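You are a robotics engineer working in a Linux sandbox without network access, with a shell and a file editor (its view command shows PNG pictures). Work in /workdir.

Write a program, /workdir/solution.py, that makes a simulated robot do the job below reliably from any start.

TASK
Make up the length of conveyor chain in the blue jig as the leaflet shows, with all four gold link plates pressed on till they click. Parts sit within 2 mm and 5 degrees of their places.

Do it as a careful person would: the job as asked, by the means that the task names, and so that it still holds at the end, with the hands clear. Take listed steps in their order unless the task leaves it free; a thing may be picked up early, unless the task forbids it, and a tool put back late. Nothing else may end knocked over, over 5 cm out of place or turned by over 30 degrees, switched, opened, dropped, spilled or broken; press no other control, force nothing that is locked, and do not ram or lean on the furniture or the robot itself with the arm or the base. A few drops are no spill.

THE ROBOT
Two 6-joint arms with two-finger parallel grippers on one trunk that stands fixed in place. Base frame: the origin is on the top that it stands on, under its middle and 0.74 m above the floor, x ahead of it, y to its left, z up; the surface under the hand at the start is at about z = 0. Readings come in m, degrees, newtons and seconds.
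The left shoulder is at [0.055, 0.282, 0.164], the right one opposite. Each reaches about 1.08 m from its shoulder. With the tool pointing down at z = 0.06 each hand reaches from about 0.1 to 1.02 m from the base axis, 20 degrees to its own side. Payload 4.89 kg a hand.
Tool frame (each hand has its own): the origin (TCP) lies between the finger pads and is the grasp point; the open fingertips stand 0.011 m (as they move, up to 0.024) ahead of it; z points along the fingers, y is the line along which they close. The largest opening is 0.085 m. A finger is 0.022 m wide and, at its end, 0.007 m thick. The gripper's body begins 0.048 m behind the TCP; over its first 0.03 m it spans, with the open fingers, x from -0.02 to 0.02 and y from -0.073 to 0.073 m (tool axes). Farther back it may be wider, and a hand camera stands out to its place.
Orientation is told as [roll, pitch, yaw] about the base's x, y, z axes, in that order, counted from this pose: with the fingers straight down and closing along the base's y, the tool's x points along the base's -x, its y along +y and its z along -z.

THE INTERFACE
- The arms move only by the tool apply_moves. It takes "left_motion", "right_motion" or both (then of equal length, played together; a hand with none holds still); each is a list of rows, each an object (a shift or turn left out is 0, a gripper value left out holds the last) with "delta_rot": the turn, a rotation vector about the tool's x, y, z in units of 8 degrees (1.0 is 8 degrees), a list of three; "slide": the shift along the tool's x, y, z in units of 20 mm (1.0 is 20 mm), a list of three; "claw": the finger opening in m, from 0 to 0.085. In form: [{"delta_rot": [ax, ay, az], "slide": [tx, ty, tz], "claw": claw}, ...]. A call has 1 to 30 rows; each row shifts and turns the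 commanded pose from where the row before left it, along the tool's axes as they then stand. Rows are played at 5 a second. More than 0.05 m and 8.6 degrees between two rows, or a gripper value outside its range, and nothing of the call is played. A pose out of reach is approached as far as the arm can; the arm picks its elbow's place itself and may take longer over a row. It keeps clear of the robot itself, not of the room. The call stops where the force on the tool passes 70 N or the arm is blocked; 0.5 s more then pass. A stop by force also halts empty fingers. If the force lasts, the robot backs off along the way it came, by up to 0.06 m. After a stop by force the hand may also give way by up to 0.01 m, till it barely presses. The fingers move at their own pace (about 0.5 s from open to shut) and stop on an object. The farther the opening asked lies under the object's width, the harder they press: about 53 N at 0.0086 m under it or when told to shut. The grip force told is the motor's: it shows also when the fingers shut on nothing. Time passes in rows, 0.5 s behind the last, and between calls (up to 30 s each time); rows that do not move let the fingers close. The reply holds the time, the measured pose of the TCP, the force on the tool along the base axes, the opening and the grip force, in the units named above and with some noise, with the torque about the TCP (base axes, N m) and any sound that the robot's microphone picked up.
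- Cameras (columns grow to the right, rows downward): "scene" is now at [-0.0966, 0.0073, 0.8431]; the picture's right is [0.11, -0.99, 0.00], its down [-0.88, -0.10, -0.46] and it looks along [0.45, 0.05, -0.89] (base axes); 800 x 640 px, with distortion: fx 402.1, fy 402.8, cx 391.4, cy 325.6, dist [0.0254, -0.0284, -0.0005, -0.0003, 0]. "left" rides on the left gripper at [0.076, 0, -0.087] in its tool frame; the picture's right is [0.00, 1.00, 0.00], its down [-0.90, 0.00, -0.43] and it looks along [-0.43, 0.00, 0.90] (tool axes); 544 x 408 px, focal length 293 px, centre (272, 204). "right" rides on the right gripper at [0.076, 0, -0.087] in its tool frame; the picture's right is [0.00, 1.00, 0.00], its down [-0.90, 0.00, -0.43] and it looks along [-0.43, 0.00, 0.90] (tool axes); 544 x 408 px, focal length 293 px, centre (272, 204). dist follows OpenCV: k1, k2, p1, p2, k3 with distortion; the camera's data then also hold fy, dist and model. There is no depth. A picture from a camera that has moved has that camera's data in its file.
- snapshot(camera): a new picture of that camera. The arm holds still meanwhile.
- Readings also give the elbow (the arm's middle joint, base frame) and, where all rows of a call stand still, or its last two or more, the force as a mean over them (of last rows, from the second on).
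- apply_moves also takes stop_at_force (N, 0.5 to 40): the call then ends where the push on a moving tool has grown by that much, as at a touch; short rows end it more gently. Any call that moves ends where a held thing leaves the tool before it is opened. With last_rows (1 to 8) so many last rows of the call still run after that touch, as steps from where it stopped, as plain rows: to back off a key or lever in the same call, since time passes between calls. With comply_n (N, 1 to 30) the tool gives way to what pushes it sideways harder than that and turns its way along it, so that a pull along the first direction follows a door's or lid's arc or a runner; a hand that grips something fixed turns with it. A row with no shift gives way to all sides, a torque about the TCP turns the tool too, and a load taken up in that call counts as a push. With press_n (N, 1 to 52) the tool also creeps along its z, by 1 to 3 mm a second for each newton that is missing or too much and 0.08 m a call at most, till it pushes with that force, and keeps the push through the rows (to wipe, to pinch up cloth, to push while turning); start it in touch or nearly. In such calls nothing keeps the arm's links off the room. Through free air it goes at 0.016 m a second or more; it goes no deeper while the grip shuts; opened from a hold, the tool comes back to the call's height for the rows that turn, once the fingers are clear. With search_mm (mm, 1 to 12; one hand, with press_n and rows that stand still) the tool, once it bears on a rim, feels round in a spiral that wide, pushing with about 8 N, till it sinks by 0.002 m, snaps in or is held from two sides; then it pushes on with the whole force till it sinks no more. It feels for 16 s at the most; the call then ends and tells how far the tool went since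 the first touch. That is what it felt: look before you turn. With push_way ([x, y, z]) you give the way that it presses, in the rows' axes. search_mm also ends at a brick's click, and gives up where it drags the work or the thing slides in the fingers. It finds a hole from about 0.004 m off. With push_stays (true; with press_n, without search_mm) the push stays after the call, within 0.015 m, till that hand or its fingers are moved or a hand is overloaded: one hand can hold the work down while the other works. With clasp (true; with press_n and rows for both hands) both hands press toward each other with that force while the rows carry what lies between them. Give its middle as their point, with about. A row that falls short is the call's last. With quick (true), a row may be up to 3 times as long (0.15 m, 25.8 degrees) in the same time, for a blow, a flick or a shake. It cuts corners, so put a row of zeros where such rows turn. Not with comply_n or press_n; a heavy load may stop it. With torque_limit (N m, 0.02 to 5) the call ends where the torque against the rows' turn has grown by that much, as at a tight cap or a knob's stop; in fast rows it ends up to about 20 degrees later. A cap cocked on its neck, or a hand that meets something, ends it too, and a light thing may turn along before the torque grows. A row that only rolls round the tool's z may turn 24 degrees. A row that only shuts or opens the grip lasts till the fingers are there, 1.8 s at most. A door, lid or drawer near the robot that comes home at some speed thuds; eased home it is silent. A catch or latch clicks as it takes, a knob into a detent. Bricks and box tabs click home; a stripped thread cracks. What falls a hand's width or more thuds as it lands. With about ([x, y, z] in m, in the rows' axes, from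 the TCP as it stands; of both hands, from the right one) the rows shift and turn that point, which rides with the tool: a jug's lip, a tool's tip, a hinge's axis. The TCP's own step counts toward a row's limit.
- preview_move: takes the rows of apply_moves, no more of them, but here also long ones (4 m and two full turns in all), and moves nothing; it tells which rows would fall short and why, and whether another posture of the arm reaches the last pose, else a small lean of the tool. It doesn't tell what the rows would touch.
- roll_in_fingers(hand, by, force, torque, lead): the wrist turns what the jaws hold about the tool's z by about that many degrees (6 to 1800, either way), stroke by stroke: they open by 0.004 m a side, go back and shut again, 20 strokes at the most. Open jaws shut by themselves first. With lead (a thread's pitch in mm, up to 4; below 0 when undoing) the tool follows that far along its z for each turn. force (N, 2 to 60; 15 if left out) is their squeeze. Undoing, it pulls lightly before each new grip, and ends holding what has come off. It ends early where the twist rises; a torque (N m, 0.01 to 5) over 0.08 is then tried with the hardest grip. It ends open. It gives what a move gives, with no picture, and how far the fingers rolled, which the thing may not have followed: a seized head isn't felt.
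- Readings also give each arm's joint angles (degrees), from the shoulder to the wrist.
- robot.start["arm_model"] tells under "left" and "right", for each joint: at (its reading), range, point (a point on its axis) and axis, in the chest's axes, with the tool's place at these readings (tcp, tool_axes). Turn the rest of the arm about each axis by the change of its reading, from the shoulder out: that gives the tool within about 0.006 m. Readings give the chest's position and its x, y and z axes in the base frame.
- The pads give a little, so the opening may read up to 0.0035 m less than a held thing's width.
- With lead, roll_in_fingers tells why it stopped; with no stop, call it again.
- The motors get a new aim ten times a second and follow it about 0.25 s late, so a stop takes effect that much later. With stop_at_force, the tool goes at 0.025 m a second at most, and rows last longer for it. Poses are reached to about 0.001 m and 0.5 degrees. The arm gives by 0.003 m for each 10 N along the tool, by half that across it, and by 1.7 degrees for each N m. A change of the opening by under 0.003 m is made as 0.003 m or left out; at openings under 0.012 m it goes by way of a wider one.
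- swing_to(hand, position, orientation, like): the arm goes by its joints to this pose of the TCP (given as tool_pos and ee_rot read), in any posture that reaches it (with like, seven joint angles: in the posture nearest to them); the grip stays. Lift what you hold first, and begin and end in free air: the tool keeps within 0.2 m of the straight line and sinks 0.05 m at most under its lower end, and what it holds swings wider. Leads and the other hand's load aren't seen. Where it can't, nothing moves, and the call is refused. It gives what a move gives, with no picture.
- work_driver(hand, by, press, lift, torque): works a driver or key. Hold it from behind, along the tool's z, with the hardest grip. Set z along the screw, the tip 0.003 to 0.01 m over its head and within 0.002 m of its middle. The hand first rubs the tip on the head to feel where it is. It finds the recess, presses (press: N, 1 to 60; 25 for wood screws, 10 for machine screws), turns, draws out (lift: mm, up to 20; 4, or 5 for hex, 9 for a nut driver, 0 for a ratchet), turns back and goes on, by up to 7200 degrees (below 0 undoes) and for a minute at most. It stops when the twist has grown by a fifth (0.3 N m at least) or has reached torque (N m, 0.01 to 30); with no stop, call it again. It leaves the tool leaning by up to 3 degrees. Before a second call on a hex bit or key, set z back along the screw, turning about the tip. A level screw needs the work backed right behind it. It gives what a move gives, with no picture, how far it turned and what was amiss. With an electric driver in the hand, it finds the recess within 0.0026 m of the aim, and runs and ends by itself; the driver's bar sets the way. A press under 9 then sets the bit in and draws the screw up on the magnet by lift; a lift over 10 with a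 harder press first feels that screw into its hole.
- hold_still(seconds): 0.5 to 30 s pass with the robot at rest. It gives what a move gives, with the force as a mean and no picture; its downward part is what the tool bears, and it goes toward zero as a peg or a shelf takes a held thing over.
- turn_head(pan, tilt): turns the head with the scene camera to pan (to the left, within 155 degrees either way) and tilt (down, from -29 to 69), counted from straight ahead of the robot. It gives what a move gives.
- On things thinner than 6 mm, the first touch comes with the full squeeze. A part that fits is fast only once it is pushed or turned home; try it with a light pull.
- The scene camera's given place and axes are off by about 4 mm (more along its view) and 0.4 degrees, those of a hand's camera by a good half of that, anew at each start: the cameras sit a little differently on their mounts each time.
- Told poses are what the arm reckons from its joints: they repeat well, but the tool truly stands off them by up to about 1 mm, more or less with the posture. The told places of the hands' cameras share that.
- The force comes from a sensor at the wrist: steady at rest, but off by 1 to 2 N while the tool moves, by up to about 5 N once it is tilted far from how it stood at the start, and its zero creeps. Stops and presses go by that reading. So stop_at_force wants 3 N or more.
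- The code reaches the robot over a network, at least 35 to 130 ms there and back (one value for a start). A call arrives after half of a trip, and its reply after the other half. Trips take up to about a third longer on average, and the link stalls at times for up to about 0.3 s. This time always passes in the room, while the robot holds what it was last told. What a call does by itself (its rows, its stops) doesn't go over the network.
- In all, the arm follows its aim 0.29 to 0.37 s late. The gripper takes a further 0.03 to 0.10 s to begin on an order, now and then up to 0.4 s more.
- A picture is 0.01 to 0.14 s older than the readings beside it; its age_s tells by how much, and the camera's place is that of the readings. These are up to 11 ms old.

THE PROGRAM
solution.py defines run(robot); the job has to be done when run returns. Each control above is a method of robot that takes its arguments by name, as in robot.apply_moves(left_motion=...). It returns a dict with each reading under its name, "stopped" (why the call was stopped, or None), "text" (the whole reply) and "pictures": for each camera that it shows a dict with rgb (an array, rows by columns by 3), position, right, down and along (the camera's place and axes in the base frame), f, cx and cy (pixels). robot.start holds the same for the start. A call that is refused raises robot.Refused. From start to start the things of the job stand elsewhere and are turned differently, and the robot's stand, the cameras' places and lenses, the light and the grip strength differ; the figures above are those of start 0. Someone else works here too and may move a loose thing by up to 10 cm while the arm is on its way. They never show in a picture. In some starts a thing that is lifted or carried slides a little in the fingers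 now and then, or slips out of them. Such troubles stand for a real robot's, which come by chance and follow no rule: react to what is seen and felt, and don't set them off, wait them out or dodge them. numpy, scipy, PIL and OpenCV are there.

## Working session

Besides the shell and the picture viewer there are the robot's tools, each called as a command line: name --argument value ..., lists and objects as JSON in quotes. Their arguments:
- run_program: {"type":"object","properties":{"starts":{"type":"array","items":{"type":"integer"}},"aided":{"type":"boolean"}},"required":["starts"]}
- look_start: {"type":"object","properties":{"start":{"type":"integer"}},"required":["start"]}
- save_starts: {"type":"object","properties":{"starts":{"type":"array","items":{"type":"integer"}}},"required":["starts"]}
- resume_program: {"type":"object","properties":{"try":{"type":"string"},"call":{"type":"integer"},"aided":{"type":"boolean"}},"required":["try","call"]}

Start 0 reads:
time: 0.0
left_tool_pos: [0.4914, 0.2703, 0.3543]
left_ee_rot: [0.0, 0.1, 0.0]
left_force: [0.0, 0.0, 0.0]
left_moment: [0.0, 0.0, 0.0]
left_grip_width: 0.085
left_gripper_force: 0.1
left_joint angles: [2.1, -7.4, 0.0, 95.8, 88.3, 90.0, 2.1]
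left_elbow: [0.005, 0.4149, 0.585]
right_tool_pos: [0.5949, -0.1085, 0.2563]
right_ee_rot: [0.0, 0.0, 0.0]
right_force: [0.0, 0.0, 0.0]
right_moment: [0.0, 0.0, 0.0]
right_grip_width: 0.085
right_gripper_force: 0.0
right_joint angles: [17.7, 16.3, 0.0, 84.5, 100.8, 90.0, 17.7]
right_elbow: [0.171, -0.3767, 0.5719]
chest position: [-0.0, 0.0, 0.1639]
chest axes: [[1.0, 0.0, 0.0], [0.0, 1.0, 0.0], [0.0, 0.0, 1.0]]
head pan, tilt: [6.6, 62.9]
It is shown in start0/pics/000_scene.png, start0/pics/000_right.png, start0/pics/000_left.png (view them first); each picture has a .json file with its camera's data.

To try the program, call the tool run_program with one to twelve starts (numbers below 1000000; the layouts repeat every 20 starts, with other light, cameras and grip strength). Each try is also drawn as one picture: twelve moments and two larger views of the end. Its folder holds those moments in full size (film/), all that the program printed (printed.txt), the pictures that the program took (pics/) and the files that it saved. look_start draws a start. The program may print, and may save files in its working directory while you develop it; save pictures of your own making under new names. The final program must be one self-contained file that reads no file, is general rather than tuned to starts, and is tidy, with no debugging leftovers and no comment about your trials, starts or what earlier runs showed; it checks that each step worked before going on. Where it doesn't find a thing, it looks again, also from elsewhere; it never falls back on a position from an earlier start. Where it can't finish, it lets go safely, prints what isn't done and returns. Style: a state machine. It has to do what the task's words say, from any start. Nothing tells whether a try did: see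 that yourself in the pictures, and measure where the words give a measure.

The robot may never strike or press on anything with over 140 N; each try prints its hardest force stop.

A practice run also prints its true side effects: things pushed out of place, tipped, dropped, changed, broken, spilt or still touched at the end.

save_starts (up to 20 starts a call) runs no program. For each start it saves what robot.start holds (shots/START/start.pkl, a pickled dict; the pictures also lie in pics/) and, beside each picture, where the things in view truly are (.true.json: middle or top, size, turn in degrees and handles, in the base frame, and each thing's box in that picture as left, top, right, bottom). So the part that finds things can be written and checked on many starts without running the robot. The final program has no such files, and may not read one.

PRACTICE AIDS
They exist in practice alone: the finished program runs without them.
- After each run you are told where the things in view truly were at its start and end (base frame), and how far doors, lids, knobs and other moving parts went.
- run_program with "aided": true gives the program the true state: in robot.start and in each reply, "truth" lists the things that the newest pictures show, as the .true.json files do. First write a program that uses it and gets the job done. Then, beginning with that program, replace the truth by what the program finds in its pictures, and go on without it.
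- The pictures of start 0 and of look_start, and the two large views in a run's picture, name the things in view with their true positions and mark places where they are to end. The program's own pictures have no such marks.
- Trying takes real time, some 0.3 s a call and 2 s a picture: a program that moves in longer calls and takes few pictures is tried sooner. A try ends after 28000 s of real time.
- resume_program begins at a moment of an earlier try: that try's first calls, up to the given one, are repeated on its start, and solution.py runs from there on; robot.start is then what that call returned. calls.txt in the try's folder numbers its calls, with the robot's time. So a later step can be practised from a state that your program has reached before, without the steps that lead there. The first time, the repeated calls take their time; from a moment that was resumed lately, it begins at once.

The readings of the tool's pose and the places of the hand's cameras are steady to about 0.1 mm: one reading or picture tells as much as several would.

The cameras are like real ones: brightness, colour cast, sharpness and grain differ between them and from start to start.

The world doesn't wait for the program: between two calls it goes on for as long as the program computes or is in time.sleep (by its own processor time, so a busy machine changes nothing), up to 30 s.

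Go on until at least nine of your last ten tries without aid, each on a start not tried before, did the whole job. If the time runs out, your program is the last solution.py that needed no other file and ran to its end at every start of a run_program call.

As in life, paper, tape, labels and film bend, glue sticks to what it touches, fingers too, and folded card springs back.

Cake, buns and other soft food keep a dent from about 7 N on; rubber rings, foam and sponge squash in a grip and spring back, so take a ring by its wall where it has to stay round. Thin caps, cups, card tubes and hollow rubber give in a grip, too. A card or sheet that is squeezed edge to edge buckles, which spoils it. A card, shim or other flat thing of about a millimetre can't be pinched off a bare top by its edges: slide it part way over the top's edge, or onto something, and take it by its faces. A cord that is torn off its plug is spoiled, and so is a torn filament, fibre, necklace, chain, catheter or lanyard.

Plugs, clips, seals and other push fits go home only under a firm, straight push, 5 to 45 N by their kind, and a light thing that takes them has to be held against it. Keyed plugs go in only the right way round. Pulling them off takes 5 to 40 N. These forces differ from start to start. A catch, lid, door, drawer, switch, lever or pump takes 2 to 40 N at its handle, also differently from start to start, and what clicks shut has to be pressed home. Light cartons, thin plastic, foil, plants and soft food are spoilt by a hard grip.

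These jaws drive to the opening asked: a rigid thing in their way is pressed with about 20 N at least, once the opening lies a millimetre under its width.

```bash
cd /workdir; ls -laR . | head -50; cat start0/pics/*.json
```

```text
.:
total 16
drwxr-xr-x  4 agent agent 4096 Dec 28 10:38 .
drwxr-xr-x 22 root  root  4096 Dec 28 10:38 ..
drwxr-xr-x  2 agent agent 4096 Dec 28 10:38 pics
drwxr-xr-x  3 agent agent 4096 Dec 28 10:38 start0

./pics:
total 8
drwxr-xr-x 2 agent agent 4096 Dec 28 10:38 .
drwxr-xr-x 4 agent agent 4096 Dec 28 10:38 ..

./start0:
total 12
drwxr-xr-x 3 agent agent 4096 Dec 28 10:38 .
drwxr-xr-x 4 agent agent 4096 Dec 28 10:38 ..
drwxr-xr-x 2 agent agent 4096 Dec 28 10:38 pics

./start0/pics:
total 1192
drwxr-xr-x 2 agent agent   4096 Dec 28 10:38 .
drwxr-xr-x 3 agent agent   4096 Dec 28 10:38 ..
-rw-r--r-- 1 agent agent    197 Jan  1  1970 000_left.json
-rw-r--r-- 1 agent agent 317544 Jan  1  1970 000_left.png
-rw-r--r-- 1 agent agent    198 Jan  1  1970 000_right.json
-rw-r--r-- 1 agent agent 275738 Jan  1  1970 000_right.png
-rw-r--r-- 1 agent agent    279 Jan  1  1970 000_scene.json
-rw-r--r-- 1 agent agent 600673 Jan  1  1970 000_scene.png
{"position": [0.4157, 0.2698, 0.4427], "right": [0.0002, 1.0, -0.0002], "down": [0.9032, -0.0001, 0.4293], "along": [0.4293, -0.0003, -0.9032], "f": 293.0, "cx": 272.0, "cy": 204.0, "age_s": 0.041}{"position": [0.5178, -0.1091, 0.3431], "right": [-0.0002, 1.0, -0.0008], "down": [0.9027, 0.0005, 0.4303], "along": [0.4303, -0.0007, -0.9027], "f": 293.0, "cx": 272.0, "cy": 204.0, "age_s": 0.055}{"position": [-0.0966, 0.0073, 0.8431], "right": [0.1146, -0.9934, 0.0], "down": [-0.8846, -0.1021, -0.4551], "along": [0.4521, 0.0522, -0.8904], "f": 402.1, "cx": 391.4, "cy": 325.6, "fy": 402.8, "dist": [0.0254, -0.0284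, -0.0005, -0.0003, 0], "model": "radial", "age_s": 0.053}
```

View /workdir/start0/pics/000_scene.png

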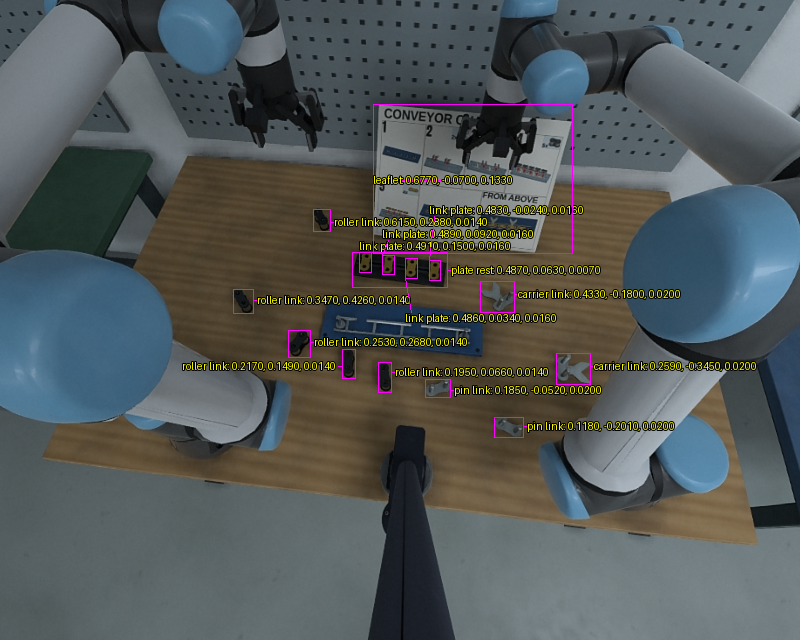

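View /workdir/start0/pics/000_right.png

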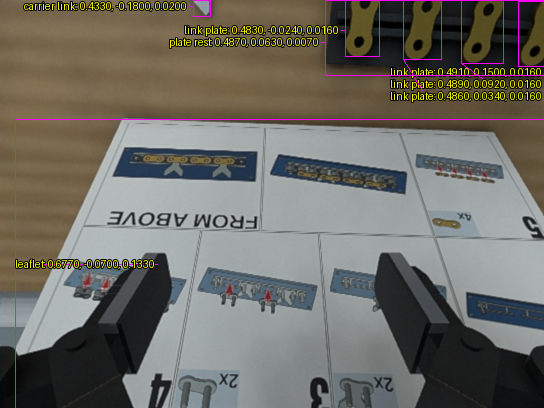

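View /workdir/start0/pics/000_left.png

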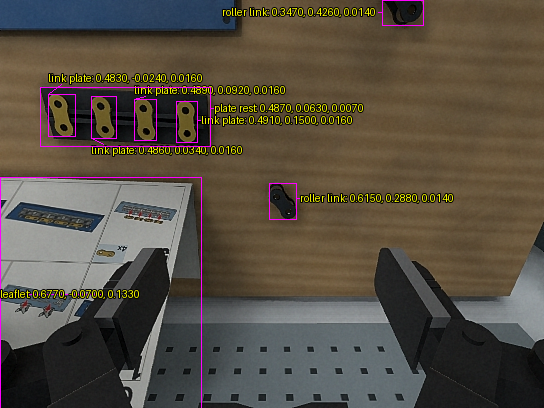

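save_starts --starts '[0,1,2,3,4,5,6,7,8,9,10,11,12,13,14,15,16,17,18,19]'

```text
shots/0: start.pkl, pics/000_scene.true.json, pics/000_right.true.json, pics/000_left.true.json
shots/1: start.pkl, pics/000_scene.true.json, pics/000_right.true.json, pics/000_left.true.json
shots/2: start.pkl, pics/000_scene.true.json, pics/000_right.true.json, pics/000_left.true.json
shots/3: start.pkl, pics/000_scene.true.json, pics/000_right.true.json, pics/000_left.true.json
shots/4: start.pkl, pics/000_scene.true.json, pics/000_right.true.json, pics/000_left.true.json
shots/5: start.pkl, pics/000_scene.true.json, pics/000_right.true.json, pics/000_left.true.json
shots/6: start.pkl, pics/000_scene.true.json, pics/000_right.true.json, pics/000_left.true.json
shots/7: start.pkl, pics/000_scene.true.json, pics/000_right.true.json, pics/000_left.true.json
shots/8: start.pkl, pics/000_scene.true.json, pics/000_right.true.json, pics/000_left.true.json
shots/9: start.pkl, pics/000_scene.true.json, pics/000_right.true.json, pics/000_left.true.json
shots/10: start.pkl, pics/000_scene.true.json, pics/000_right.true.json, pics/000_left.true.json
shots/11: start.pkl, pics/000_scene.true.json, pics/000_right.true.json, pics/000_left.true.json
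shots/12: start.pkl, pics/000_scene.true.json, pics/000_right.true.json, pics/000_left.true.json
shots/13: start.pkl, pics/000_scene.true.json, pics/000_right.true.json, pics/000_left.true.json
shots/14: start.pkl, pics/000_scene.true.json, pics/000_right.true.json, pics/000_left.true.json
shots/15: start.pkl, pics/000_scene.true.json, pics/000_right.true.json, pics/000_left.true.json
shots/16: start.pkl, pics/000_scene.true.json, pics/000_right.true.json, pics/000_left.true.json
shots/17: start.pkl, pics/000_scene.true.json, pics/000_right.true.json, pics/000_left.true.json
shots/18: start.pkl, pics/000_scene.true.json, pics/000_right.true.json, pics/000_left.true.json
shots/19: start.pkl, pics/000_scene.true.json, pics/000_right.true.json, pics/000_left.true.json
```

```bash
cd /workdir; ls -R shots | head -40; nproc; free -g; python3 -c "import cv2, scipy, numpy, sys; print(cv2.__version__, scipy.__version__, numpy.__version__, sys.version)"; pip list 2>/dev/null
```

```text
shots:
0
1
10
11
12
13
14
15
16
17
18
19
2
3
4
5
6
7
8
9

shots/0:
pics
start.pkl

shots/0/pics:
000_left.json
000_left.png
000_left.true.json
000_right.json
000_right.png
000_right.true.json
000_scene.json
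000_scene.png
000_scene.true.json

shots/1:
pics
start.pkl
2
               total        used        free      shared  buff/cache   available
Mem:               3           0           3           0           0           3
Swap:              0           0           0
4.12.0 1.16.1 2.3.5 3.13.15 (main, Aug  5 2026, 12:25:43) [GCC 15.3.0]
```

```bash
cd /workdir; cat shots/0/pics/000_scene.true.json; echo; python3 -c "
import pickle
d=pickle.load(open('shots/0/start.pkl','rb'))
for k,v in d.items():
    if k=='pictures':
        for c,p in v.items(): print(c,{a:(b if a!='rgb' else b.shape) for a,b in p.items()})
    else: print(k,repr(v))
"
```

```text
{"time_s": 0.0, "things": [{"name": "roller link", "centre": [0.195, 0.066, 0.014], "size": [0.057, 0.024, 0.029], "yaw": 16.0, "tilt": 0, "foot_top_z": [0.0, 0.029], "box": [378, 362, 391, 392]}, {"name": "roller link", "centre": [0.217, 0.149, 0.014], "size": [0.057, 0.024, 0.029], "yaw": -173.0, "tilt": 0, "foot_top_z": [0.0, 0.029], "box": [342, 349, 355, 378]}, {"name": "roller link", "centre": [0.615, 0.288, 0.014], "size": [0.057, 0.024, 0.029], "yaw": 36.0, "tilt": 0, "foot_top_z": [0.0, 0.029], "box": [313, 209, 330, 231]}, {"name": "roller link", "centre": [0.253, 0.268, 0.014], "size": [0.057, 0.024, 0.029], "yaw": -24.0, "tilt": 0, "foot_top_z": [0.0, 0.029], "box": [288, 330, 310, 357]}, {"name": "roller link", "centre": [0.347, 0.426, 0.014], "size": [0.057, 0.024, 0.029], "yaw": 41.0, "tilt": 0, "foot_top_z": [0.0, 0.029], "box": [233, 289, 253, 313]}, {"name": "carrier link", "centre": [0.433, -0.18, 0.02], "size": [0.057, 0.07, 0.04], "yaw": -48.0, "tilt": 0, "foot_top_z": [0.0, 0.04], "box": [480, 281, 514, 312]}, {"name": "pin link", "centre": [0.118, -0.201, 0.02], "size": [0.057, 0.025, 0.04], "yaw": 69.0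, "tilt": 0, "foot_top_z": [0.0, 0.04], "box": [494, 417, 523, 437]}, {"name": "carrier link", "centre": [0.259, -0.345, 0.02], "size": [0.057, 0.07, 0.04], "yaw": 175.0, "tilt": 0, "foot_top_z": [0.0, 0.04], "box": [556, 353, 590, 384]}, {"name": "pin link", "centre": [0.185, -0.052, 0.02], "size": [0.057, 0.025, 0.04], "yaw": -65.0, "tilt": 0, "foot_top_z": [0.0, 0.04], "box": [425, 379, 450, 397]}, {"name": "link plate", "centre": [0.491, 0.15, 0.016], "size": [0.057, 0.024, 0.004], "yaw": -3.0, "tilt": 0, "foot_top_z": [0.014, 0.018], "box": [359, 252, 371, 272]}, {"name": "link plate", "centre": [0.489, 0.092, 0.016], "size": [0.057, 0.024, 0.004], "yaw": -3.0, "tilt": 0, "foot_top_z": [0.014, 0.018], "box": [382, 255, 394, 274]}, {"name": "link plate", "centre": [0.486, 0.034, 0.016], "size": [0.057, 0.024, 0.004], "yaw": -3.0, "tilt": 0, "foot_top_z": [0.014, 0.018], "box": [405, 258, 417, 278]}, {"name": "link plate", "centre": [0.483, -0.024, 0.016], "size": [0.057, 0.024, 0.004], "yaw": -3.0, "tilt": 0, "foot_top_z": [0.014, 0.018], "box": [429, 260, 440, 280]}, {"name": "leaflet", "centre": [0.677, -0.07, 0.133], "size": [0.42, 0.193, 0.265], "yaw": -92.0, "tilt": 0, "foot_top_z": [0.0, 0.265], "box": [373, 104, 572, 253]}, {"name": "plate rest", "centre": [0.487, 0.063, 0.007], "size": [0.23, 0.072, 0.014], "yaw": -93.0, "tilt": 0, "foot_top_z": [0.0, 0.014], "box": [352, 252, 447, 287]}]}
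stopped None
text 'time: 0.0\nleft_tool_pos: [0.4914, 0.2703, 0.3543]\nleft_ee_rot: [0.0, 0.1, 0.0]\nleft_force: [0.0, 0.0, 0.0]\nleft_moment: [0.0, 0.0, 0.0]\nleft_grip_width: 0.085\nleft_gripper_force: 0.1\nleft_joint angles: [2.1, -7.4, 0.0, 95.8, 88.3, 90.0, 2.1]\nleft_elbow: [0.005, 0.4149, 0.585]\nright_tool_pos: [0.5949, -0.1085, 0.2563]\nright_ee_rot: [0.0, 0.0, 0.0]\nright_force: [0.0, 0.0, 0.0]\nright_moment: [0.0, 0.0, 0.0]\nright_grip_width: 0.085\nright_gripper_force: 0.0\nright_joint angles: [17.7, 16.3, 0.0, 84.5, 100.8, 90.0, 17.7]\nright_elbow: [0.171, -0.3767, 0.5719]\nchest position: [-0.0, 0.0, 0.1639]\nchest axes: [[1.0, 0.0, 0.0], [0.0, 1.0, 0.0], [0.0, 0.0, 1.0]]\nhead pan, tilt: [6.6, 62.9]'
time 0.0
left_tool_pos [0.4914, 0.2703, 0.3543]
left_ee_rot [0.0, 0.1, 0.0]
left_force [0.0, 0.0, 0.0]
left_moment [0.0, 0.0, 0.0]
left_grip_width 0.085
left_gripper_force 0.1
left_joint angles [2.1, -7.4, 0.0, 95.8, 88.3, 90.0, 2.1]
left_elbow [0.005, 0.4149, 0.585]
right_tool_pos [0.5949, -0.1085, 0.2563]
right_ee_rot [0.0, 0.0, 0.0]
right_force [0.0, 0.0, 0.0]
right_moment [0.0, 0.0, 0.0]
right_grip_width 0.085
right_gripper_force 0.0
right_joint angles [17.7, 16.3, 0.0, 84.5, 100.8, 90.0, 17.7]
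right_elbow [0.171, -0.3767, 0.5719]
chest position [-0.0, 0.0, 0.1639]
chest axes [[1.0, 0.0, 0.0], [0.0, 1.0, 0.0], [0.0, 0.0, 1.0]]
head pan, tilt [6.6, 62.9]
scene {'position': array([-0.0966,  0.0073,  0.8431]), 'right': array([ 0.1146, -0.9934,  0.    ]), 'down': array([-0.8846, -0.1021, -0.4551]), 'along': array([ 0.4521,  0.0522, -0.8904]), 'f': 402.1, 'cx': 391.4, 'cy': 325.6, 'fy': 402.8, 'dist': array([ 0.0254, -0.0284, -0.0005, -0.0003,  0.    ]), 'model': 'radial', 'age_s': 0.053, 'rgb': (640, 800, 3)}
right {'position': array([ 0.5178, -0.1091,  0.3431]), 'right': array([-2.e-04,  1.e+00, -8.e-04]), 'down': array([9.027e-01, 5.000e-04, 4.303e-01]), 'along': array([ 4.303e-01, -7.000e-04, -9.027e-01]), 'f': 293.0, 'cx': 272.0, 'cy': 204.0, 'age_s': 0.055, 'rgb': (408, 544, 3)}
left {'position': array([0.4157, 0.2698, 0.4427]), 'right': array([ 2.e-04,  1.e+00, -2.e-04]), 'down': array([ 9.032e-01, -1.000e-04,  4.293e-01]), 'along': array([ 4.293e-01, -3.000e-04, -9.032e-01]), 'f': 293.0, 'cx': 272.0, 'cy': 204.0, 'age_s': 0.041, 'rgb': (408, 544, 3)}
arm_model {'left': {'at': [2.08, -7.42, 0.0, 95.81, 88.32, 90.04, 2.06], 'range': [[-170.0, 170.0], [-95.0, 112.0], [0.0, 0.0], [2.0, 164.0], [-66.0, 273.0], [-170.0, 170.0], [-175.0, 175.0]], 'point': [[0.06, 0.42, 0.0], [0.055, 0.2821, 0.0], [0.055, 0.2821, 0.0], [0.0049, 0.415, 0.4215], [0.3965, 0.4008, 0.4325], [0.3919, 0.2739, 0.4325], [0.4917, 0.2703, 0.3324]], 'axis': [[0.0, 0.0, -1.0], [0.0362, 0.9993, 0.0], [0.0, 0.0, 0.0], [0.0362, 0.9993, 0.0], [-0.0362, -0.9993, 0.0], [0.9993, -0.0362, -0.0012], [0.0012, -0.0008, 1.0]], 'slides': [False, False, False, False, False, False, False], 'tcp': [0.4915, 0.2704, 0.1903], 'tool_axes': [[-1.0, 0.0002, 0.0012], [0.0002, 1.0, 0.0008], [-0.0012, 0.0008, -1.0]]}, 'right':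 {'at': [17.73, 16.29, 0.0, 84.5, 100.79, 90.0, 17.71], 'range': [[-170.0, 170.0], [-95.0, 112.0], [0.0, 0.0], [2.0, 164.0], [-66.0, 273.0], [-170.0, 170.0], [-175.0, 175.0]], 'point': [[0.06, -0.42, 0.0], [0.018, -0.2886, 0.0], [0.018, -0.2886, 0.0], [0.1714, -0.377, 0.408], [0.5382, -0.2598, 0.3346], [0.4995, -0.1388, 0.3346], [0.5948, -0.1084, 0.2346]], 'axis': [[0.0, 0.0, 1.0], [-0.3045, 0.9525, 0.0], [0.0, 0.0, 0.0], [-0.3045, 0.9525, 0.0], [0.3045, -0.9525, 0.0], [-0.9525, -0.3045, 0.0], [0.0, 0.0, -1.0]], 'slides': [False, False, False, False, False, False, False], 'tcp': [0.5948, -0.1084, 0.0926], 'tool_axes': [[-1.0, -0.0003, 0.0], [-0.0003, 1.0, 0.0], [0.0, 0.0, -1.0]]}}
```

View /workdir/shots/0/pics/000_scene.png

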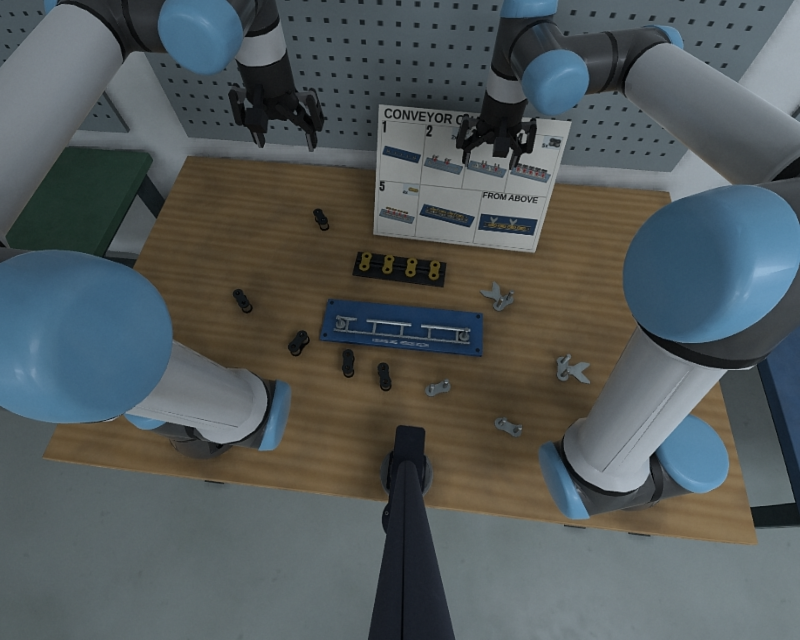

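```bash
cd /workdir; mkdir -p dev; cat > dev/mont.py <<'E'
import cv2, numpy as np, sys
def mont(ims, cols):
    h=max(i.shape[0] for i in ims); w=max(i.shape[1] for i in ims)
    rows=(len(ims)+cols-1)//cols
    o=np.zeros((rows*h,cols*w,3),np.uint8)
    for k,i in enumerate(ims):
        o[k//cols*h:k//cols*h+i.shape[0],k%cols*w:k%cols*w+i.shape[1]]=i
    return o
E
python3 -c "
import sys; sys.path.insert(0,'dev')
from mont import *
for n,rng in enumerate([range(1,7),range(7,13),range(13,19)]):
    ims=[]
    for s in rng:
        im=cv2.imread(f'shots/{s}/pics/000_scene.png')[40:560,60:740].copy()
        cv2.putText(im,str(s),(5,30),0,1,(0,255,255),2)
        ims.append(im)
    cv2.imwrite(f'dev/m{n}.png',mont(ims,3))
"
python3 - <<'E'
import json,pickle
for s in range(20):
    t=json.load(open(f'/workdir/shots/{s}/pics/000_scene.true.json'))['things']
    d=pickle.load(open(f'/workdir/shots/{s}/start.pkl','rb'))
    print(s,d['left_tool_pos'],d['right_tool_pos'],d['head pan, tilt'],d['chest position'], d['pictures']['scene']['position'])
    for x in t:
        if x['name']!='link plate': print('    ',x['name'],x['centre'],x['size'],x['yaw'],x['tilt'])
E
```

```text
0 [0.4914, 0.2703, 0.3543] [0.5949, -0.1085, 0.2563] [6.6, 62.9] [-0.0, 0.0, 0.1639] [-0.0966  0.0073  0.8431]
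     roller link [0.195, 0.066, 0.014] [0.057, 0.024, 0.029] 16.0 0
     roller link [0.217, 0.149, 0.014] [0.057, 0.024, 0.029] -173.0 0
     roller link [0.615, 0.288, 0.014] [0.057, 0.024, 0.029] 36.0 0
     roller link [0.253, 0.268, 0.014] [0.057, 0.024, 0.029] -24.0 0
     roller link [0.347, 0.426, 0.014] [0.057, 0.024, 0.029] 41.0 0
     carrier link [0.433, -0.18, 0.02] [0.057, 0.07, 0.04] -48.0 0
     pin link [0.118, -0.201, 0.02] [0.057, 0.025, 0.04] 69.0 0
     carrier link [0.259, -0.345, 0.02] [0.057, 0.07, 0.04] 175.0 0
     pin link [0.185, -0.052, 0.02] [0.057, 0.025, 0.04] -65.0 0
     leaflet [0.677, -0.07, 0.133] [0.42, 0.193, 0.265] -92.0 0
     plate rest [0.487, 0.063, 0.007] [0.23, 0.072, 0.014] -93.0 0
1 [0.5889, 0.475, 0.3016] [0.5605, -0.0203, 0.2651] [2.1, 66.4] [0.0, -0.0001, 0.164] [-0.1006  0.0022  0.8394]
     roller link [0.37, 0.408, 0.014] [0.057, 0.024, 0.029] 118.0 0
     roller link [0.167, 0.185, 0.014] [0.057, 0.024, 0.029] 86.0 0
     roller link [0.172, 0.081, 0.014] [0.057, 0.024, 0.029] 139.0 0
     roller link [0.057, 0.242, 0.014] [0.057, 0.024, 0.029] -32.0 0
     roller link [0.475, 0.146, 0.014] [0.057, 0.024, 0.029] 179.0 0
     carrier link [0.224, -0.318, 0.02] [0.057, 0.07, 0.04] -155.0 0
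     pin link [0.189, -0.061, 0.02] [0.057, 0.025, 0.04] 101.0 0
     carrier link [0.36, -0.378, 0.02] [0.057, 0.07, 0.04] -86.0 0
     pin link [0.445, -0.237, 0.02] [0.057, 0.025, 0.04] -102.0 0
     leaflet [0.695, 0.122, 0.133] [0.42, 0.193, 0.265] -85.0 0
     plate rest [0.467, -0.022, 0.007] [0.23, 0.072, 0.014] -83.0 0
2 [0.5254, 0.1968, 0.2667] [0.5354, -0.1682, 0.3538] [-5.4, 61.8] [0.0, 0.0, 0.1639] [-0.0952 -0.0061  0.8444]
     roller link [0.524, 0.293, 0.014] [0.057, 0.024, 0.029] -9.0 0
     roller link [0.144, -0.082, 0.014] [0.057, 0.024, 0.029] 171.0 0
     roller link [0.238, 0.055, 0.014] [0.057, 0.024, 0.029] 126.0 0
     roller link [0.314, 0.3, 0.014] [0.057, 0.024, 0.029] 158.0 0
     roller link [0.488, 0.169, 0.014] [0.057, 0.024, 0.029] 61.0 0
     carrier link [0.375, -0.268, 0.02] [0.057, 0.07, 0.04] 94.0 0
     pin link [0.459, -0.299, 0.02] [0.057, 0.025, 0.04] 86.0 0
     carrier link [0.322, -0.401, 0.02] [0.057, 0.07, 0.04] 60.0 0
     pin link [0.244, -0.132, 0.02] [0.057, 0.025, 0.04] 77.0 0
     leaflet [0.647, -0.054, 0.133] [0.42, 0.193, 0.265] -92.0 0
     plate rest [0.446, -0.047, 0.007] [0.23, 0.072, 0.014] -88.0 0
3 [0.5562, 0.2332, 0.279] [0.5182, -0.2151, 0.282] [-2.7, 61.9] [-0.0, -0.0001, 0.164] [-0.095  -0.0031  0.8444]
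     roller link [0.265, 0.327, 0.014] [0.057, 0.024, 0.029] 100.0 0
     roller link [0.357, 0.274, 0.014] [0.057, 0.024, 0.029] 31.0 0
     roller link [0.308, 0.198, 0.014] [0.057, 0.024, 0.029] -177.0 0
     roller link [0.217, 0.003, 0.014] [0.057, 0.024, 0.029] -162.0 0
     roller link [0.451, 0.219, 0.014] [0.057, 0.024, 0.029] 51.0 0
     carrier link [0.508, -0.455, 0.02] [0.057, 0.07, 0.04] 42.0 0
     pin link [0.172, -0.284, 0.02] [0.057, 0.025, 0.04] -62.0 0
     carrier link [0.299, -0.318, 0.02] [0.057, 0.07, 0.04] -137.0 0
     pin link [0.419, -0.369, 0.02] [0.057, 0.025, 0.04] 176.0 0
     leaflet [0.662, -0.024, 0.133] [0.42, 0.193, 0.265] -99.0 0
     plate rest [0.463, 0.041, 0.007] [0.23, 0.072, 0.014] -82.0 0
4 [0.4879, 0.6311, 0.2944] [0.6535, -0.282, 0.272] [9.7, 59.5] [0.0001, 0.0002, 0.1642] [-0.0931  0.0115  0.8471]
     roller link [0.265, 0.568, 0.014] [0.057, 0.024, 0.029] -62.0 0
     roller link [0.333, 0.395, 0.014] [0.057, 0.024, 0.029] -25.0 0
     roller link [0.096, 0.191, 0.014] [0.057, 0.024, 0.029] 26.0 0
     carrier link [0.342, -0.247, 0.02] [0.057, 0.07, 0.04] 106.0 0
     pin link [0.081, -0.137, 0.02] [0.057, 0.025, 0.04] -27.0 0
     carrier link [0.242, -0.139, 0.02] [0.057, 0.07, 0.04] 113.0 0
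     pin link [0.093, -0.042, 0.02] [0.057, 0.025, 0.04] 75.0 0
5 [0.6256, 0.3787, 0.2754] [0.6463, -0.2494, 0.3054] [-1.1, 64.7] [-0.0, -0.0001, 0.164] [-0.0984 -0.0012  0.8412]
     roller link [0.24, 0.053, 0.014] [0.057, 0.024, 0.029] 128.0 0
     roller link [0.21, 0.187, 0.014] [0.057, 0.024, 0.029] -152.0 0
     roller link [0.473, 0.255, 0.014] [0.057, 0.024, 0.029] -148.0 0
     roller link [0.148, 0.253, 0.014] [0.057, 0.024, 0.029] 13.0 0
     roller link [0.388, 0.488, 0.014] [0.057, 0.024, 0.029] -87.0 0
     carrier link [0.364, -0.254, 0.02] [0.057, 0.07, 0.04] -168.0 0
     pin link [0.202, -0.307, 0.02] [0.057, 0.025, 0.04] 122.0 0
     pin link [0.207, -0.081, 0.02] [0.057, 0.025, 0.04] -28.0 0
     leaflet [0.667, 0.052, 0.133] [0.42, 0.193, 0.265] -88.0 0
     plate rest [0.463, 0.077, 0.007] [0.23, 0.072, 0.014] -101.0 0
6 [0.5988, 0.4515, 0.3397] [0.5486, -0.1178, 0.3397] [5.6, 60.8] [0.0, -0.0001, 0.164] [-0.0939  0.0064  0.8456]
     roller link [0.415, 0.251, 0.014] [0.057, 0.024, 0.029] 5.0 0
     roller link [0.317, 0.293, 0.014] [0.057, 0.024, 0.029] -26.0 0
     roller link [0.602, 0.339, 0.014] [0.057, 0.024, 0.029] 35.0 0
     roller link [0.464, 0.364, 0.014] [0.057, 0.024, 0.029] 135.0 0
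     carrier link [0.191, 0.049, 0.02] [0.057, 0.07, 0.04] -31.0 0
     pin link [0.411, -0.329, 0.02] [0.057, 0.025, 0.04] -95.0 0
     carrier link [0.438, -0.21, 0.02] [0.057, 0.07, 0.04] -62.0 0
     pin link [0.375, -0.429, 0.02] [0.057, 0.025, 0.04] -156.0 0
     leaflet [0.671, -0.009, 0.133] [0.42, 0.193, 0.265] -94.0 0
     plate rest [0.491, -0.006, 0.007] [0.23, 0.072, 0.014] -98.0 0
7 [0.5326, 0.4723, 0.3398] [0.5587, -0.0458, 0.3103] [1.1, 64.5] [-0.0, -0.0001, 0.1639] [-0.0982  0.0012  0.8414]
     roller link [0.369, 0.454, 0.014] [0.057, 0.024, 0.029] -90.0 0
     roller link [0.137, 0.167, 0.014] [0.057, 0.024, 0.029] -9.0 0
     roller link [0.357, 0.298, 0.014] [0.057, 0.024, 0.029] -122.0 0
     roller link [0.186, 0.245, 0.014] [0.057, 0.024, 0.029] 70.0 0
     roller link [0.418, 0.311, 0.014] [0.057, 0.024, 0.029] -105.0 0
     carrier link [0.188, -0.038, 0.02] [0.057, 0.07, 0.04] 155.0 0
     pin link [0.417, -0.278, 0.02] [0.057, 0.025, 0.04] -161.0 0
     carrier link [0.287, -0.222, 0.02] [0.057, 0.07, 0.04] 155.0 0
     pin link [0.416, -0.419, 0.02] [0.057, 0.025, 0.04] -155.0 0
     leaflet [0.646, 0.114, 0.133] [0.42, 0.193, 0.265] -85.0 0
     plate rest [0.478, 0.112, 0.007] [0.23, 0.072, 0.014] -91.0 0
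8 [0.6652, 0.3521, 0.2623] [0.5503, -0.2598, 0.2593] [6.5, 66.3] [-0.0, -0.0001, 0.1641] [-0.1008  0.0068  0.8395]
     roller link [0.432, 0.191, 0.014] [0.057, 0.024, 0.029] -26.0 0
     roller link [0.181, 0.079, 0.014] [0.057, 0.024, 0.029] 152.0 0
     roller link [0.555, 0.383, 0.014] [0.057, 0.024, 0.029] -144.0 0
     roller link [0.079, 0.195, 0.014] [0.057, 0.024, 0.029] -92.0 0
     roller link [0.25, 0.364, 0.014] [0.057, 0.024, 0.029] -45.0 0
     carrier link [0.404, -0.202, 0.02] [0.057, 0.07, 0.04] -65.0 0
     pin link [0.392, -0.321, 0.02] [0.057, 0.025, 0.04] 108.0 0
     carrier link [0.204, -0.228, 0.02] [0.057, 0.07, 0.04] 133.0 0
     pin link [0.264, -0.309, 0.02] [0.057, 0.025, 0.04] 170.0 0
     leaflet [0.675, 0.028, 0.133] [0.42, 0.193, 0.265] -90.0 0
     plate rest [0.469, -0.021, 0.007] [0.23, 0.072, 0.014] -104.0 0
9 [0.5174, 0.2176, 0.3645] [0.5152, -0.2221, 0.3374] [-8.3, 66.1] [-0.0002, -0.0002, 0.164] [-0.1009 -0.0087  0.8397]
     roller link [0.19, 0.142, 0.014] [0.057, 0.024, 0.029] -61.0 0
     roller link [0.505, 0.333, 0.014] [0.057, 0.024, 0.029] 38.0 0
     roller link [0.146, 0.27, 0.014] [0.057, 0.024, 0.029] -143.0 0
     roller link [0.481, 0.159, 0.014] [0.057, 0.024, 0.029] -146.0 0
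     roller link [0.345, 0.37, 0.014] [0.057, 0.024, 0.029] 108.0 0
     carrier link [0.214, -0.346, 0.02] [0.057, 0.07, 0.04] 106.0 0
     pin link [0.402, -0.249, 0.02] [0.057, 0.025, 0.04] 102.0 0
     carrier link [0.208, 0.023, 0.02] [0.057, 0.07, 0.04] 75.0 0
     pin link [0.294, -0.246, 0.02] [0.057, 0.025, 0.04] -145.0 0
     leaflet [0.665, -0.033, 0.133] [0.42, 0.193, 0.265] -92.0 0
     plate rest [0.479, -0.015, 0.007] [0.23, 0.072, 0.014] -87.0 0
10 [0.6903, 0.366, 0.2659] [0.5331, -0.1754, 0.2737] [-16.4, 69.4] [-0.0001, -0.0001, 0.1639] [-0.1068 -0.0156  0.8363]
     roller link [0.058, 0.139, 0.014] [0.057, 0.024, 0.029] -113.0 0
     roller link [0.368, 0.204, 0.014] [0.057, 0.024, 0.029] 64.0 0
     roller link [0.572, 0.238, 0.014] [0.057, 0.024, 0.029] 97.0 0
     roller link [0.438, 0.232, 0.014] [0.057, 0.024, 0.029] 42.0 0
     roller link [0.123, 0.208, 0.014] [0.057, 0.024, 0.029] 116.0 0
     carrier link [0.147, -0.242, 0.02] [0.057, 0.07, 0.04] 12.0 0
     pin link [0.37, -0.207, 0.02] [0.057, 0.025, 0.04] 104.0 0
     carrier link [0.335, -0.331, 0.02] [0.057, 0.07, 0.04] 170.0 0
     pin link [0.2, -0.421, 0.02] [0.057, 0.025, 0.04] -112.0 0
     leaflet [0.643, -0.058, 0.133] [0.42, 0.193, 0.265] -86.0 0
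     plate rest [0.438, -0.044, 0.007] [0.23, 0.072, 0.014] -90.0 0
11 [0.5502, 0.1094, 0.2588] [0.5756, -0.3515, 0.2979] [-11.0, 65.5] [0.0001, 0.0001, 0.1641] [-0.1006 -0.0116  0.8403]
     roller link [0.284, 0.181, 0.014] [0.057, 0.024, 0.029] 64.0 0
     roller link [0.13, -0.039, 0.014] [0.057, 0.024, 0.029] -137.0 0
     roller link [0.443, 0.074, 0.014] [0.057, 0.024, 0.029] 127.0 0
     roller link [0.09, 0.145, 0.014] [0.057, 0.024, 0.029] -16.0 0
     roller link [0.324, 0.339, 0.014] [0.057, 0.024, 0.029] -46.0 0
     carrier link [0.145, -0.219, 0.02] [0.057, 0.07, 0.04] -105.0 0
     carrier link [0.376, -0.274, 0.02] [0.057, 0.07, 0.04] 95.0 0
     pin link [0.436, -0.377, 0.02] [0.057, 0.025, 0.04] 118.0 0
     leaflet [0.638, -0.02, 0.133] [0.42, 0.193, 0.265] -84.0 0
     plate rest [0.435, -0.108, 0.007] [0.23, 0.072, 0.014] -95.0 0
12 [0.5962, 0.1524, 0.2604] [0.6536, -0.3509, 0.3081] [-5.8, 62.1] [-0.0002, -0.0002, 0.1639] [-0.0956 -0.0066  0.844 ]
     roller link [0.223, -0.042, 0.014] [0.057, 0.024, 0.029] -136.0 0
     roller link [0.262, 0.237, 0.014] [0.057, 0.024, 0.029] -88.0 0
     roller link [0.398, 0.188, 0.014] [0.057, 0.024, 0.029] -150.0 0
     roller link [0.455, 0.334, 0.014] [0.057, 0.024, 0.029] -32.0 0
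     roller link [0.178, 0.133, 0.014] [0.057, 0.024, 0.029] -53.0 0
     carrier link [0.209, -0.129, 0.02] [0.057, 0.07, 0.04] 96.0 0
     pin link [0.194, -0.216, 0.02] [0.057, 0.025, 0.04] 146.0 0
     carrier link [0.32, -0.309, 0.02] [0.057, 0.07, 0.04] 2.0 0
     pin link [0.088, -0.206, 0.02] [0.057, 0.025, 0.04] 53.0 0
     leaflet [0.624, -0.053, 0.133] [0.42, 0.193, 0.265] -90.0 0
     plate rest [0.45, -0.08, 0.007] [0.23, 0.072, 0.014] -87.0 0
13 [0.5837, 0.2649, 0.3273] [0.5213, -0.2078, 0.3585] [0.6, 65.6] [-0.0001, 0.0, 0.1639] [-9.960e-02  7.000e-04  8.403e-01]
     roller link [0.367, 0.217, 0.014] [0.057, 0.024, 0.029] 112.0 0
     roller link [0.359, 0.335, 0.014] [0.057, 0.024, 0.029] 88.0 0
     roller link [0.19, 0.295, 0.014] [0.057, 0.024, 0.029] 91.0 0
     roller link [0.062, 0.149, 0.014] [0.057, 0.024, 0.029] -106.0 0
     roller link [0.23, 0.408, 0.014] [0.057, 0.024, 0.029] -132.0 0
     carrier link [0.214, -0.262, 0.02] [0.057, 0.07, 0.04] 171.0 0
     pin link [0.385, -0.253, 0.02] [0.057, 0.025, 0.04] 108.0 0
     carrier link [0.543, -0.392, 0.02] [0.057, 0.07, 0.04] 13.0 0
     pin link [0.331, -0.409, 0.02] [0.057, 0.025, 0.04] 73.0 0
     leaflet [0.626, 0.054, 0.133] [0.42, 0.193, 0.265] -81.0 0
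     plate rest [0.429, -0.011, 0.007] [0.23, 0.072, 0.014] -97.0 0
14 [0.5416, 0.3051, 0.3085] [0.539, -0.1557, 0.3176] [6.2, 65.4] [-0.0001, 0.0, 0.1641] [-0.0997  0.0066  0.8404]
     roller link [0.341, 0.261, 0.014] [0.057, 0.024, 0.029] -81.0 0
     roller link [0.448, 0.194, 0.014] [0.057, 0.024, 0.029] 10.0 0
     roller link [0.333, 0.397, 0.014] [0.057, 0.024, 0.029] -61.0 0
     roller link [0.155, 0.29, 0.014] [0.057, 0.024, 0.029] -43.0 0
     roller link [0.179, 0.068, 0.014] [0.057, 0.024, 0.029] -110.0 0
     carrier link [0.202, -0.12, 0.02] [0.057, 0.07, 0.04] 12.0 0
     pin link [0.276, -0.318, 0.02] [0.057, 0.025, 0.04] -145.0 0
     carrier link [0.167, -0.352, 0.02] [0.057, 0.07, 0.04] 70.0 0
     pin link [0.431, -0.239, 0.02] [0.057, 0.025, 0.04] -83.0 0
     leaflet [0.688, -0.033, 0.133] [0.42, 0.193, 0.265] -95.0 0
     plate rest [0.482, -0.027, 0.007] [0.23, 0.072, 0.014] -103.0 0
15 [0.5985, 0.3496, 0.3635] [0.5293, -0.1865, 0.3241] [-5.5, 61.8] [0.0001, 0.0001, 0.1639] [-0.0952 -0.0062  0.8444]
     roller link [0.291, 0.233, 0.014] [0.057, 0.024, 0.029] 142.0 0
     roller link [0.116, 0.24, 0.014] [0.057, 0.024, 0.029] -58.0 0
     roller link [0.397, 0.158, 0.014] [0.057, 0.024, 0.029] -24.0 0
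     roller link [0.389, 0.338, 0.014] [0.057, 0.024, 0.029] 8.0 0
     roller link [0.366, 0.228, 0.014] [0.057, 0.024, 0.029] 118.0 0
     carrier link [0.349, -0.297, 0.02] [0.057, 0.07, 0.04] 156.0 0
     pin link [0.193, -0.253, 0.02] [0.057, 0.025, 0.04] -80.0 0
     carrier link [0.468, -0.249, 0.02] [0.057, 0.07, 0.04] -144.0 0
     pin link [0.376, -0.188, 0.02] [0.057, 0.025, 0.04] 67.0 0
     leaflet [0.631, 0.056, 0.133] [0.42, 0.193, 0.265] -95.0 0
     plate rest [0.405, -0.01, 0.007] [0.23, 0.072, 0.014] -90.0 0
16 [0.5599, 0.2587, 0.3366] [0.518, -0.215, 0.3617] [-13.8, 59.8] [0.0001, 0.0, 0.1641] [-0.0944 -0.0161  0.8467]
     roller link [0.375, 0.14, 0.014] [0.057, 0.024, 0.029] 68.0 0
     roller link [0.121, 0.166, 0.014] [0.057, 0.024, 0.029] 91.0 0
     roller link [0.218, 0.187, 0.014] [0.057, 0.024, 0.029] -61.0 0
     roller link [0.476, 0.256, 0.014] [0.057, 0.024, 0.029] 49.0 0
     roller link [0.12, 0.013, 0.014] [0.057, 0.024, 0.029] -126.0 0
     carrier link [0.244, -0.378, 0.02] [0.057, 0.07, 0.04] -92.0 0
     pin link [0.112, -0.255, 0.02] [0.057, 0.025, 0.04] -179.0 0
     carrier link [0.426, -0.207, 0.02] [0.057, 0.07, 0.04] -113.0 0
     pin link [0.293, -0.546, 0.02] [0.057, 0.025, 0.04] -80.0 0
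     leaflet [0.621, -0.056, 0.133] [0.42, 0.193, 0.265] -85.0 0
     plate rest [0.397, -0.026, 0.007] [0.23, 0.072, 0.014] -88.0 0
17 [0.5133, 0.2251, 0.2687] [0.5169, -0.2187, 0.305] [-10.4, 61.1] [-0.0, -0.0001, 0.1639] [-0.0951 -0.0118  0.8452]
     roller link [0.21, 0.093, 0.014] [0.057, 0.024, 0.029] -49.0 0
     roller link [0.526, 0.123, 0.014] [0.057, 0.024, 0.029] 87.0 0
     roller link [0.435, 0.284, 0.014] [0.057, 0.024, 0.029] 170.0 0
     roller link [0.115, 0.062, 0.014] [0.057, 0.024, 0.029] -140.0 0
     roller link [0.224, 0.246, 0.014] [0.057, 0.024, 0.029] -22.0 0
     carrier link [0.249, -0.286, 0.02] [0.057, 0.07, 0.04] 14.0 0
     pin link [0.201, -0.199, 0.02] [0.057, 0.025, 0.04] 138.0 0
     carrier link [0.486, -0.209, 0.02] [0.057, 0.07, 0.04] 11.0 0
     pin link [0.214, -0.114, 0.02] [0.057, 0.025, 0.04] -140.0 0
     leaflet [0.676, 0.068, 0.133] [0.42, 0.193, 0.265] -96.0 0
     plate rest [0.452, 0.073, 0.007] [0.23, 0.072, 0.014] -89.0 0
18 [0.5349, 0.1718, 0.2584] [0.5563, -0.3262, 0.3227] [-0.5, 63.8] [0.0001, 0.0001, 0.1638] [-9.730e-02 -6.000e-04  8.422e-01]
     roller link [0.394, 0.225, 0.014] [0.057, 0.024, 0.029] 130.0 0
     roller link [0.13, 0.262, 0.014] [0.057, 0.024, 0.029] -162.0 0
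     roller link [0.255, 0.295, 0.014] [0.057, 0.024, 0.029] -92.0 0
     roller link [0.12, 0.04, 0.014] [0.057, 0.024, 0.029] -100.0 0
     roller link [0.339, 0.335, 0.014] [0.057, 0.024, 0.029] -3.0 0
     carrier link [0.199, -0.122, 0.02] [0.057, 0.07, 0.04] 64.0 0
     pin link [0.225, -0.266, 0.02] [0.057, 0.025, 0.04] -4.0 0
     carrier link [0.193, -0.345, 0.02] [0.057, 0.07, 0.04] 164.0 0
     pin link [0.501, -0.338, 0.02] [0.057, 0.025, 0.04] 73.0 0
     leaflet [0.666, 0.011, 0.133] [0.42, 0.193, 0.265] -87.0 0
     plate rest [0.474, -0.017, 0.007] [0.23, 0.072, 0.014] -97.0 0
19 [0.5388, 0.1563, 0.264] [0.6749, -0.3567, 0.2874] [-10.5, 52.7] [0.0, 0.0, 0.164] [-0.0861 -0.0137  0.8555]
     roller link [0.197, -0.01, 0.014] [0.057, 0.024, 0.029] 15.0 0
     roller link [0.355, 0.18, 0.014] [0.057, 0.024, 0.029] -154.0 0
     roller link [0.376, 0.346, 0.014] [0.057, 0.024, 0.029] 106.0 0
     roller link [0.575, 0.259, 0.014] [0.057, 0.024, 0.029] -132.0 0
     roller link [0.419, 0.238, 0.014] [0.057, 0.024, 0.029] 180.0 0
     carrier link [0.287, -0.315, 0.02] [0.057, 0.07, 0.04] -122.0 0
     pin link [0.484, -0.311, 0.02] [0.057, 0.025, 0.04] -13.0 0
     carrier link [0.398, -0.384, 0.02] [0.057, 0.07, 0.04] -11.0 0
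     pin link [0.476, -0.226, 0.02] [0.057, 0.025, 0.04] -180.0 0
     leaflet [0.661, -0.073, 0.133] [0.42, 0.193, 0.265] -86.0 0
     plate rest [0.481, -0.025, 0.007] [0.23, 0.072, 0.014] -83.0 0
```

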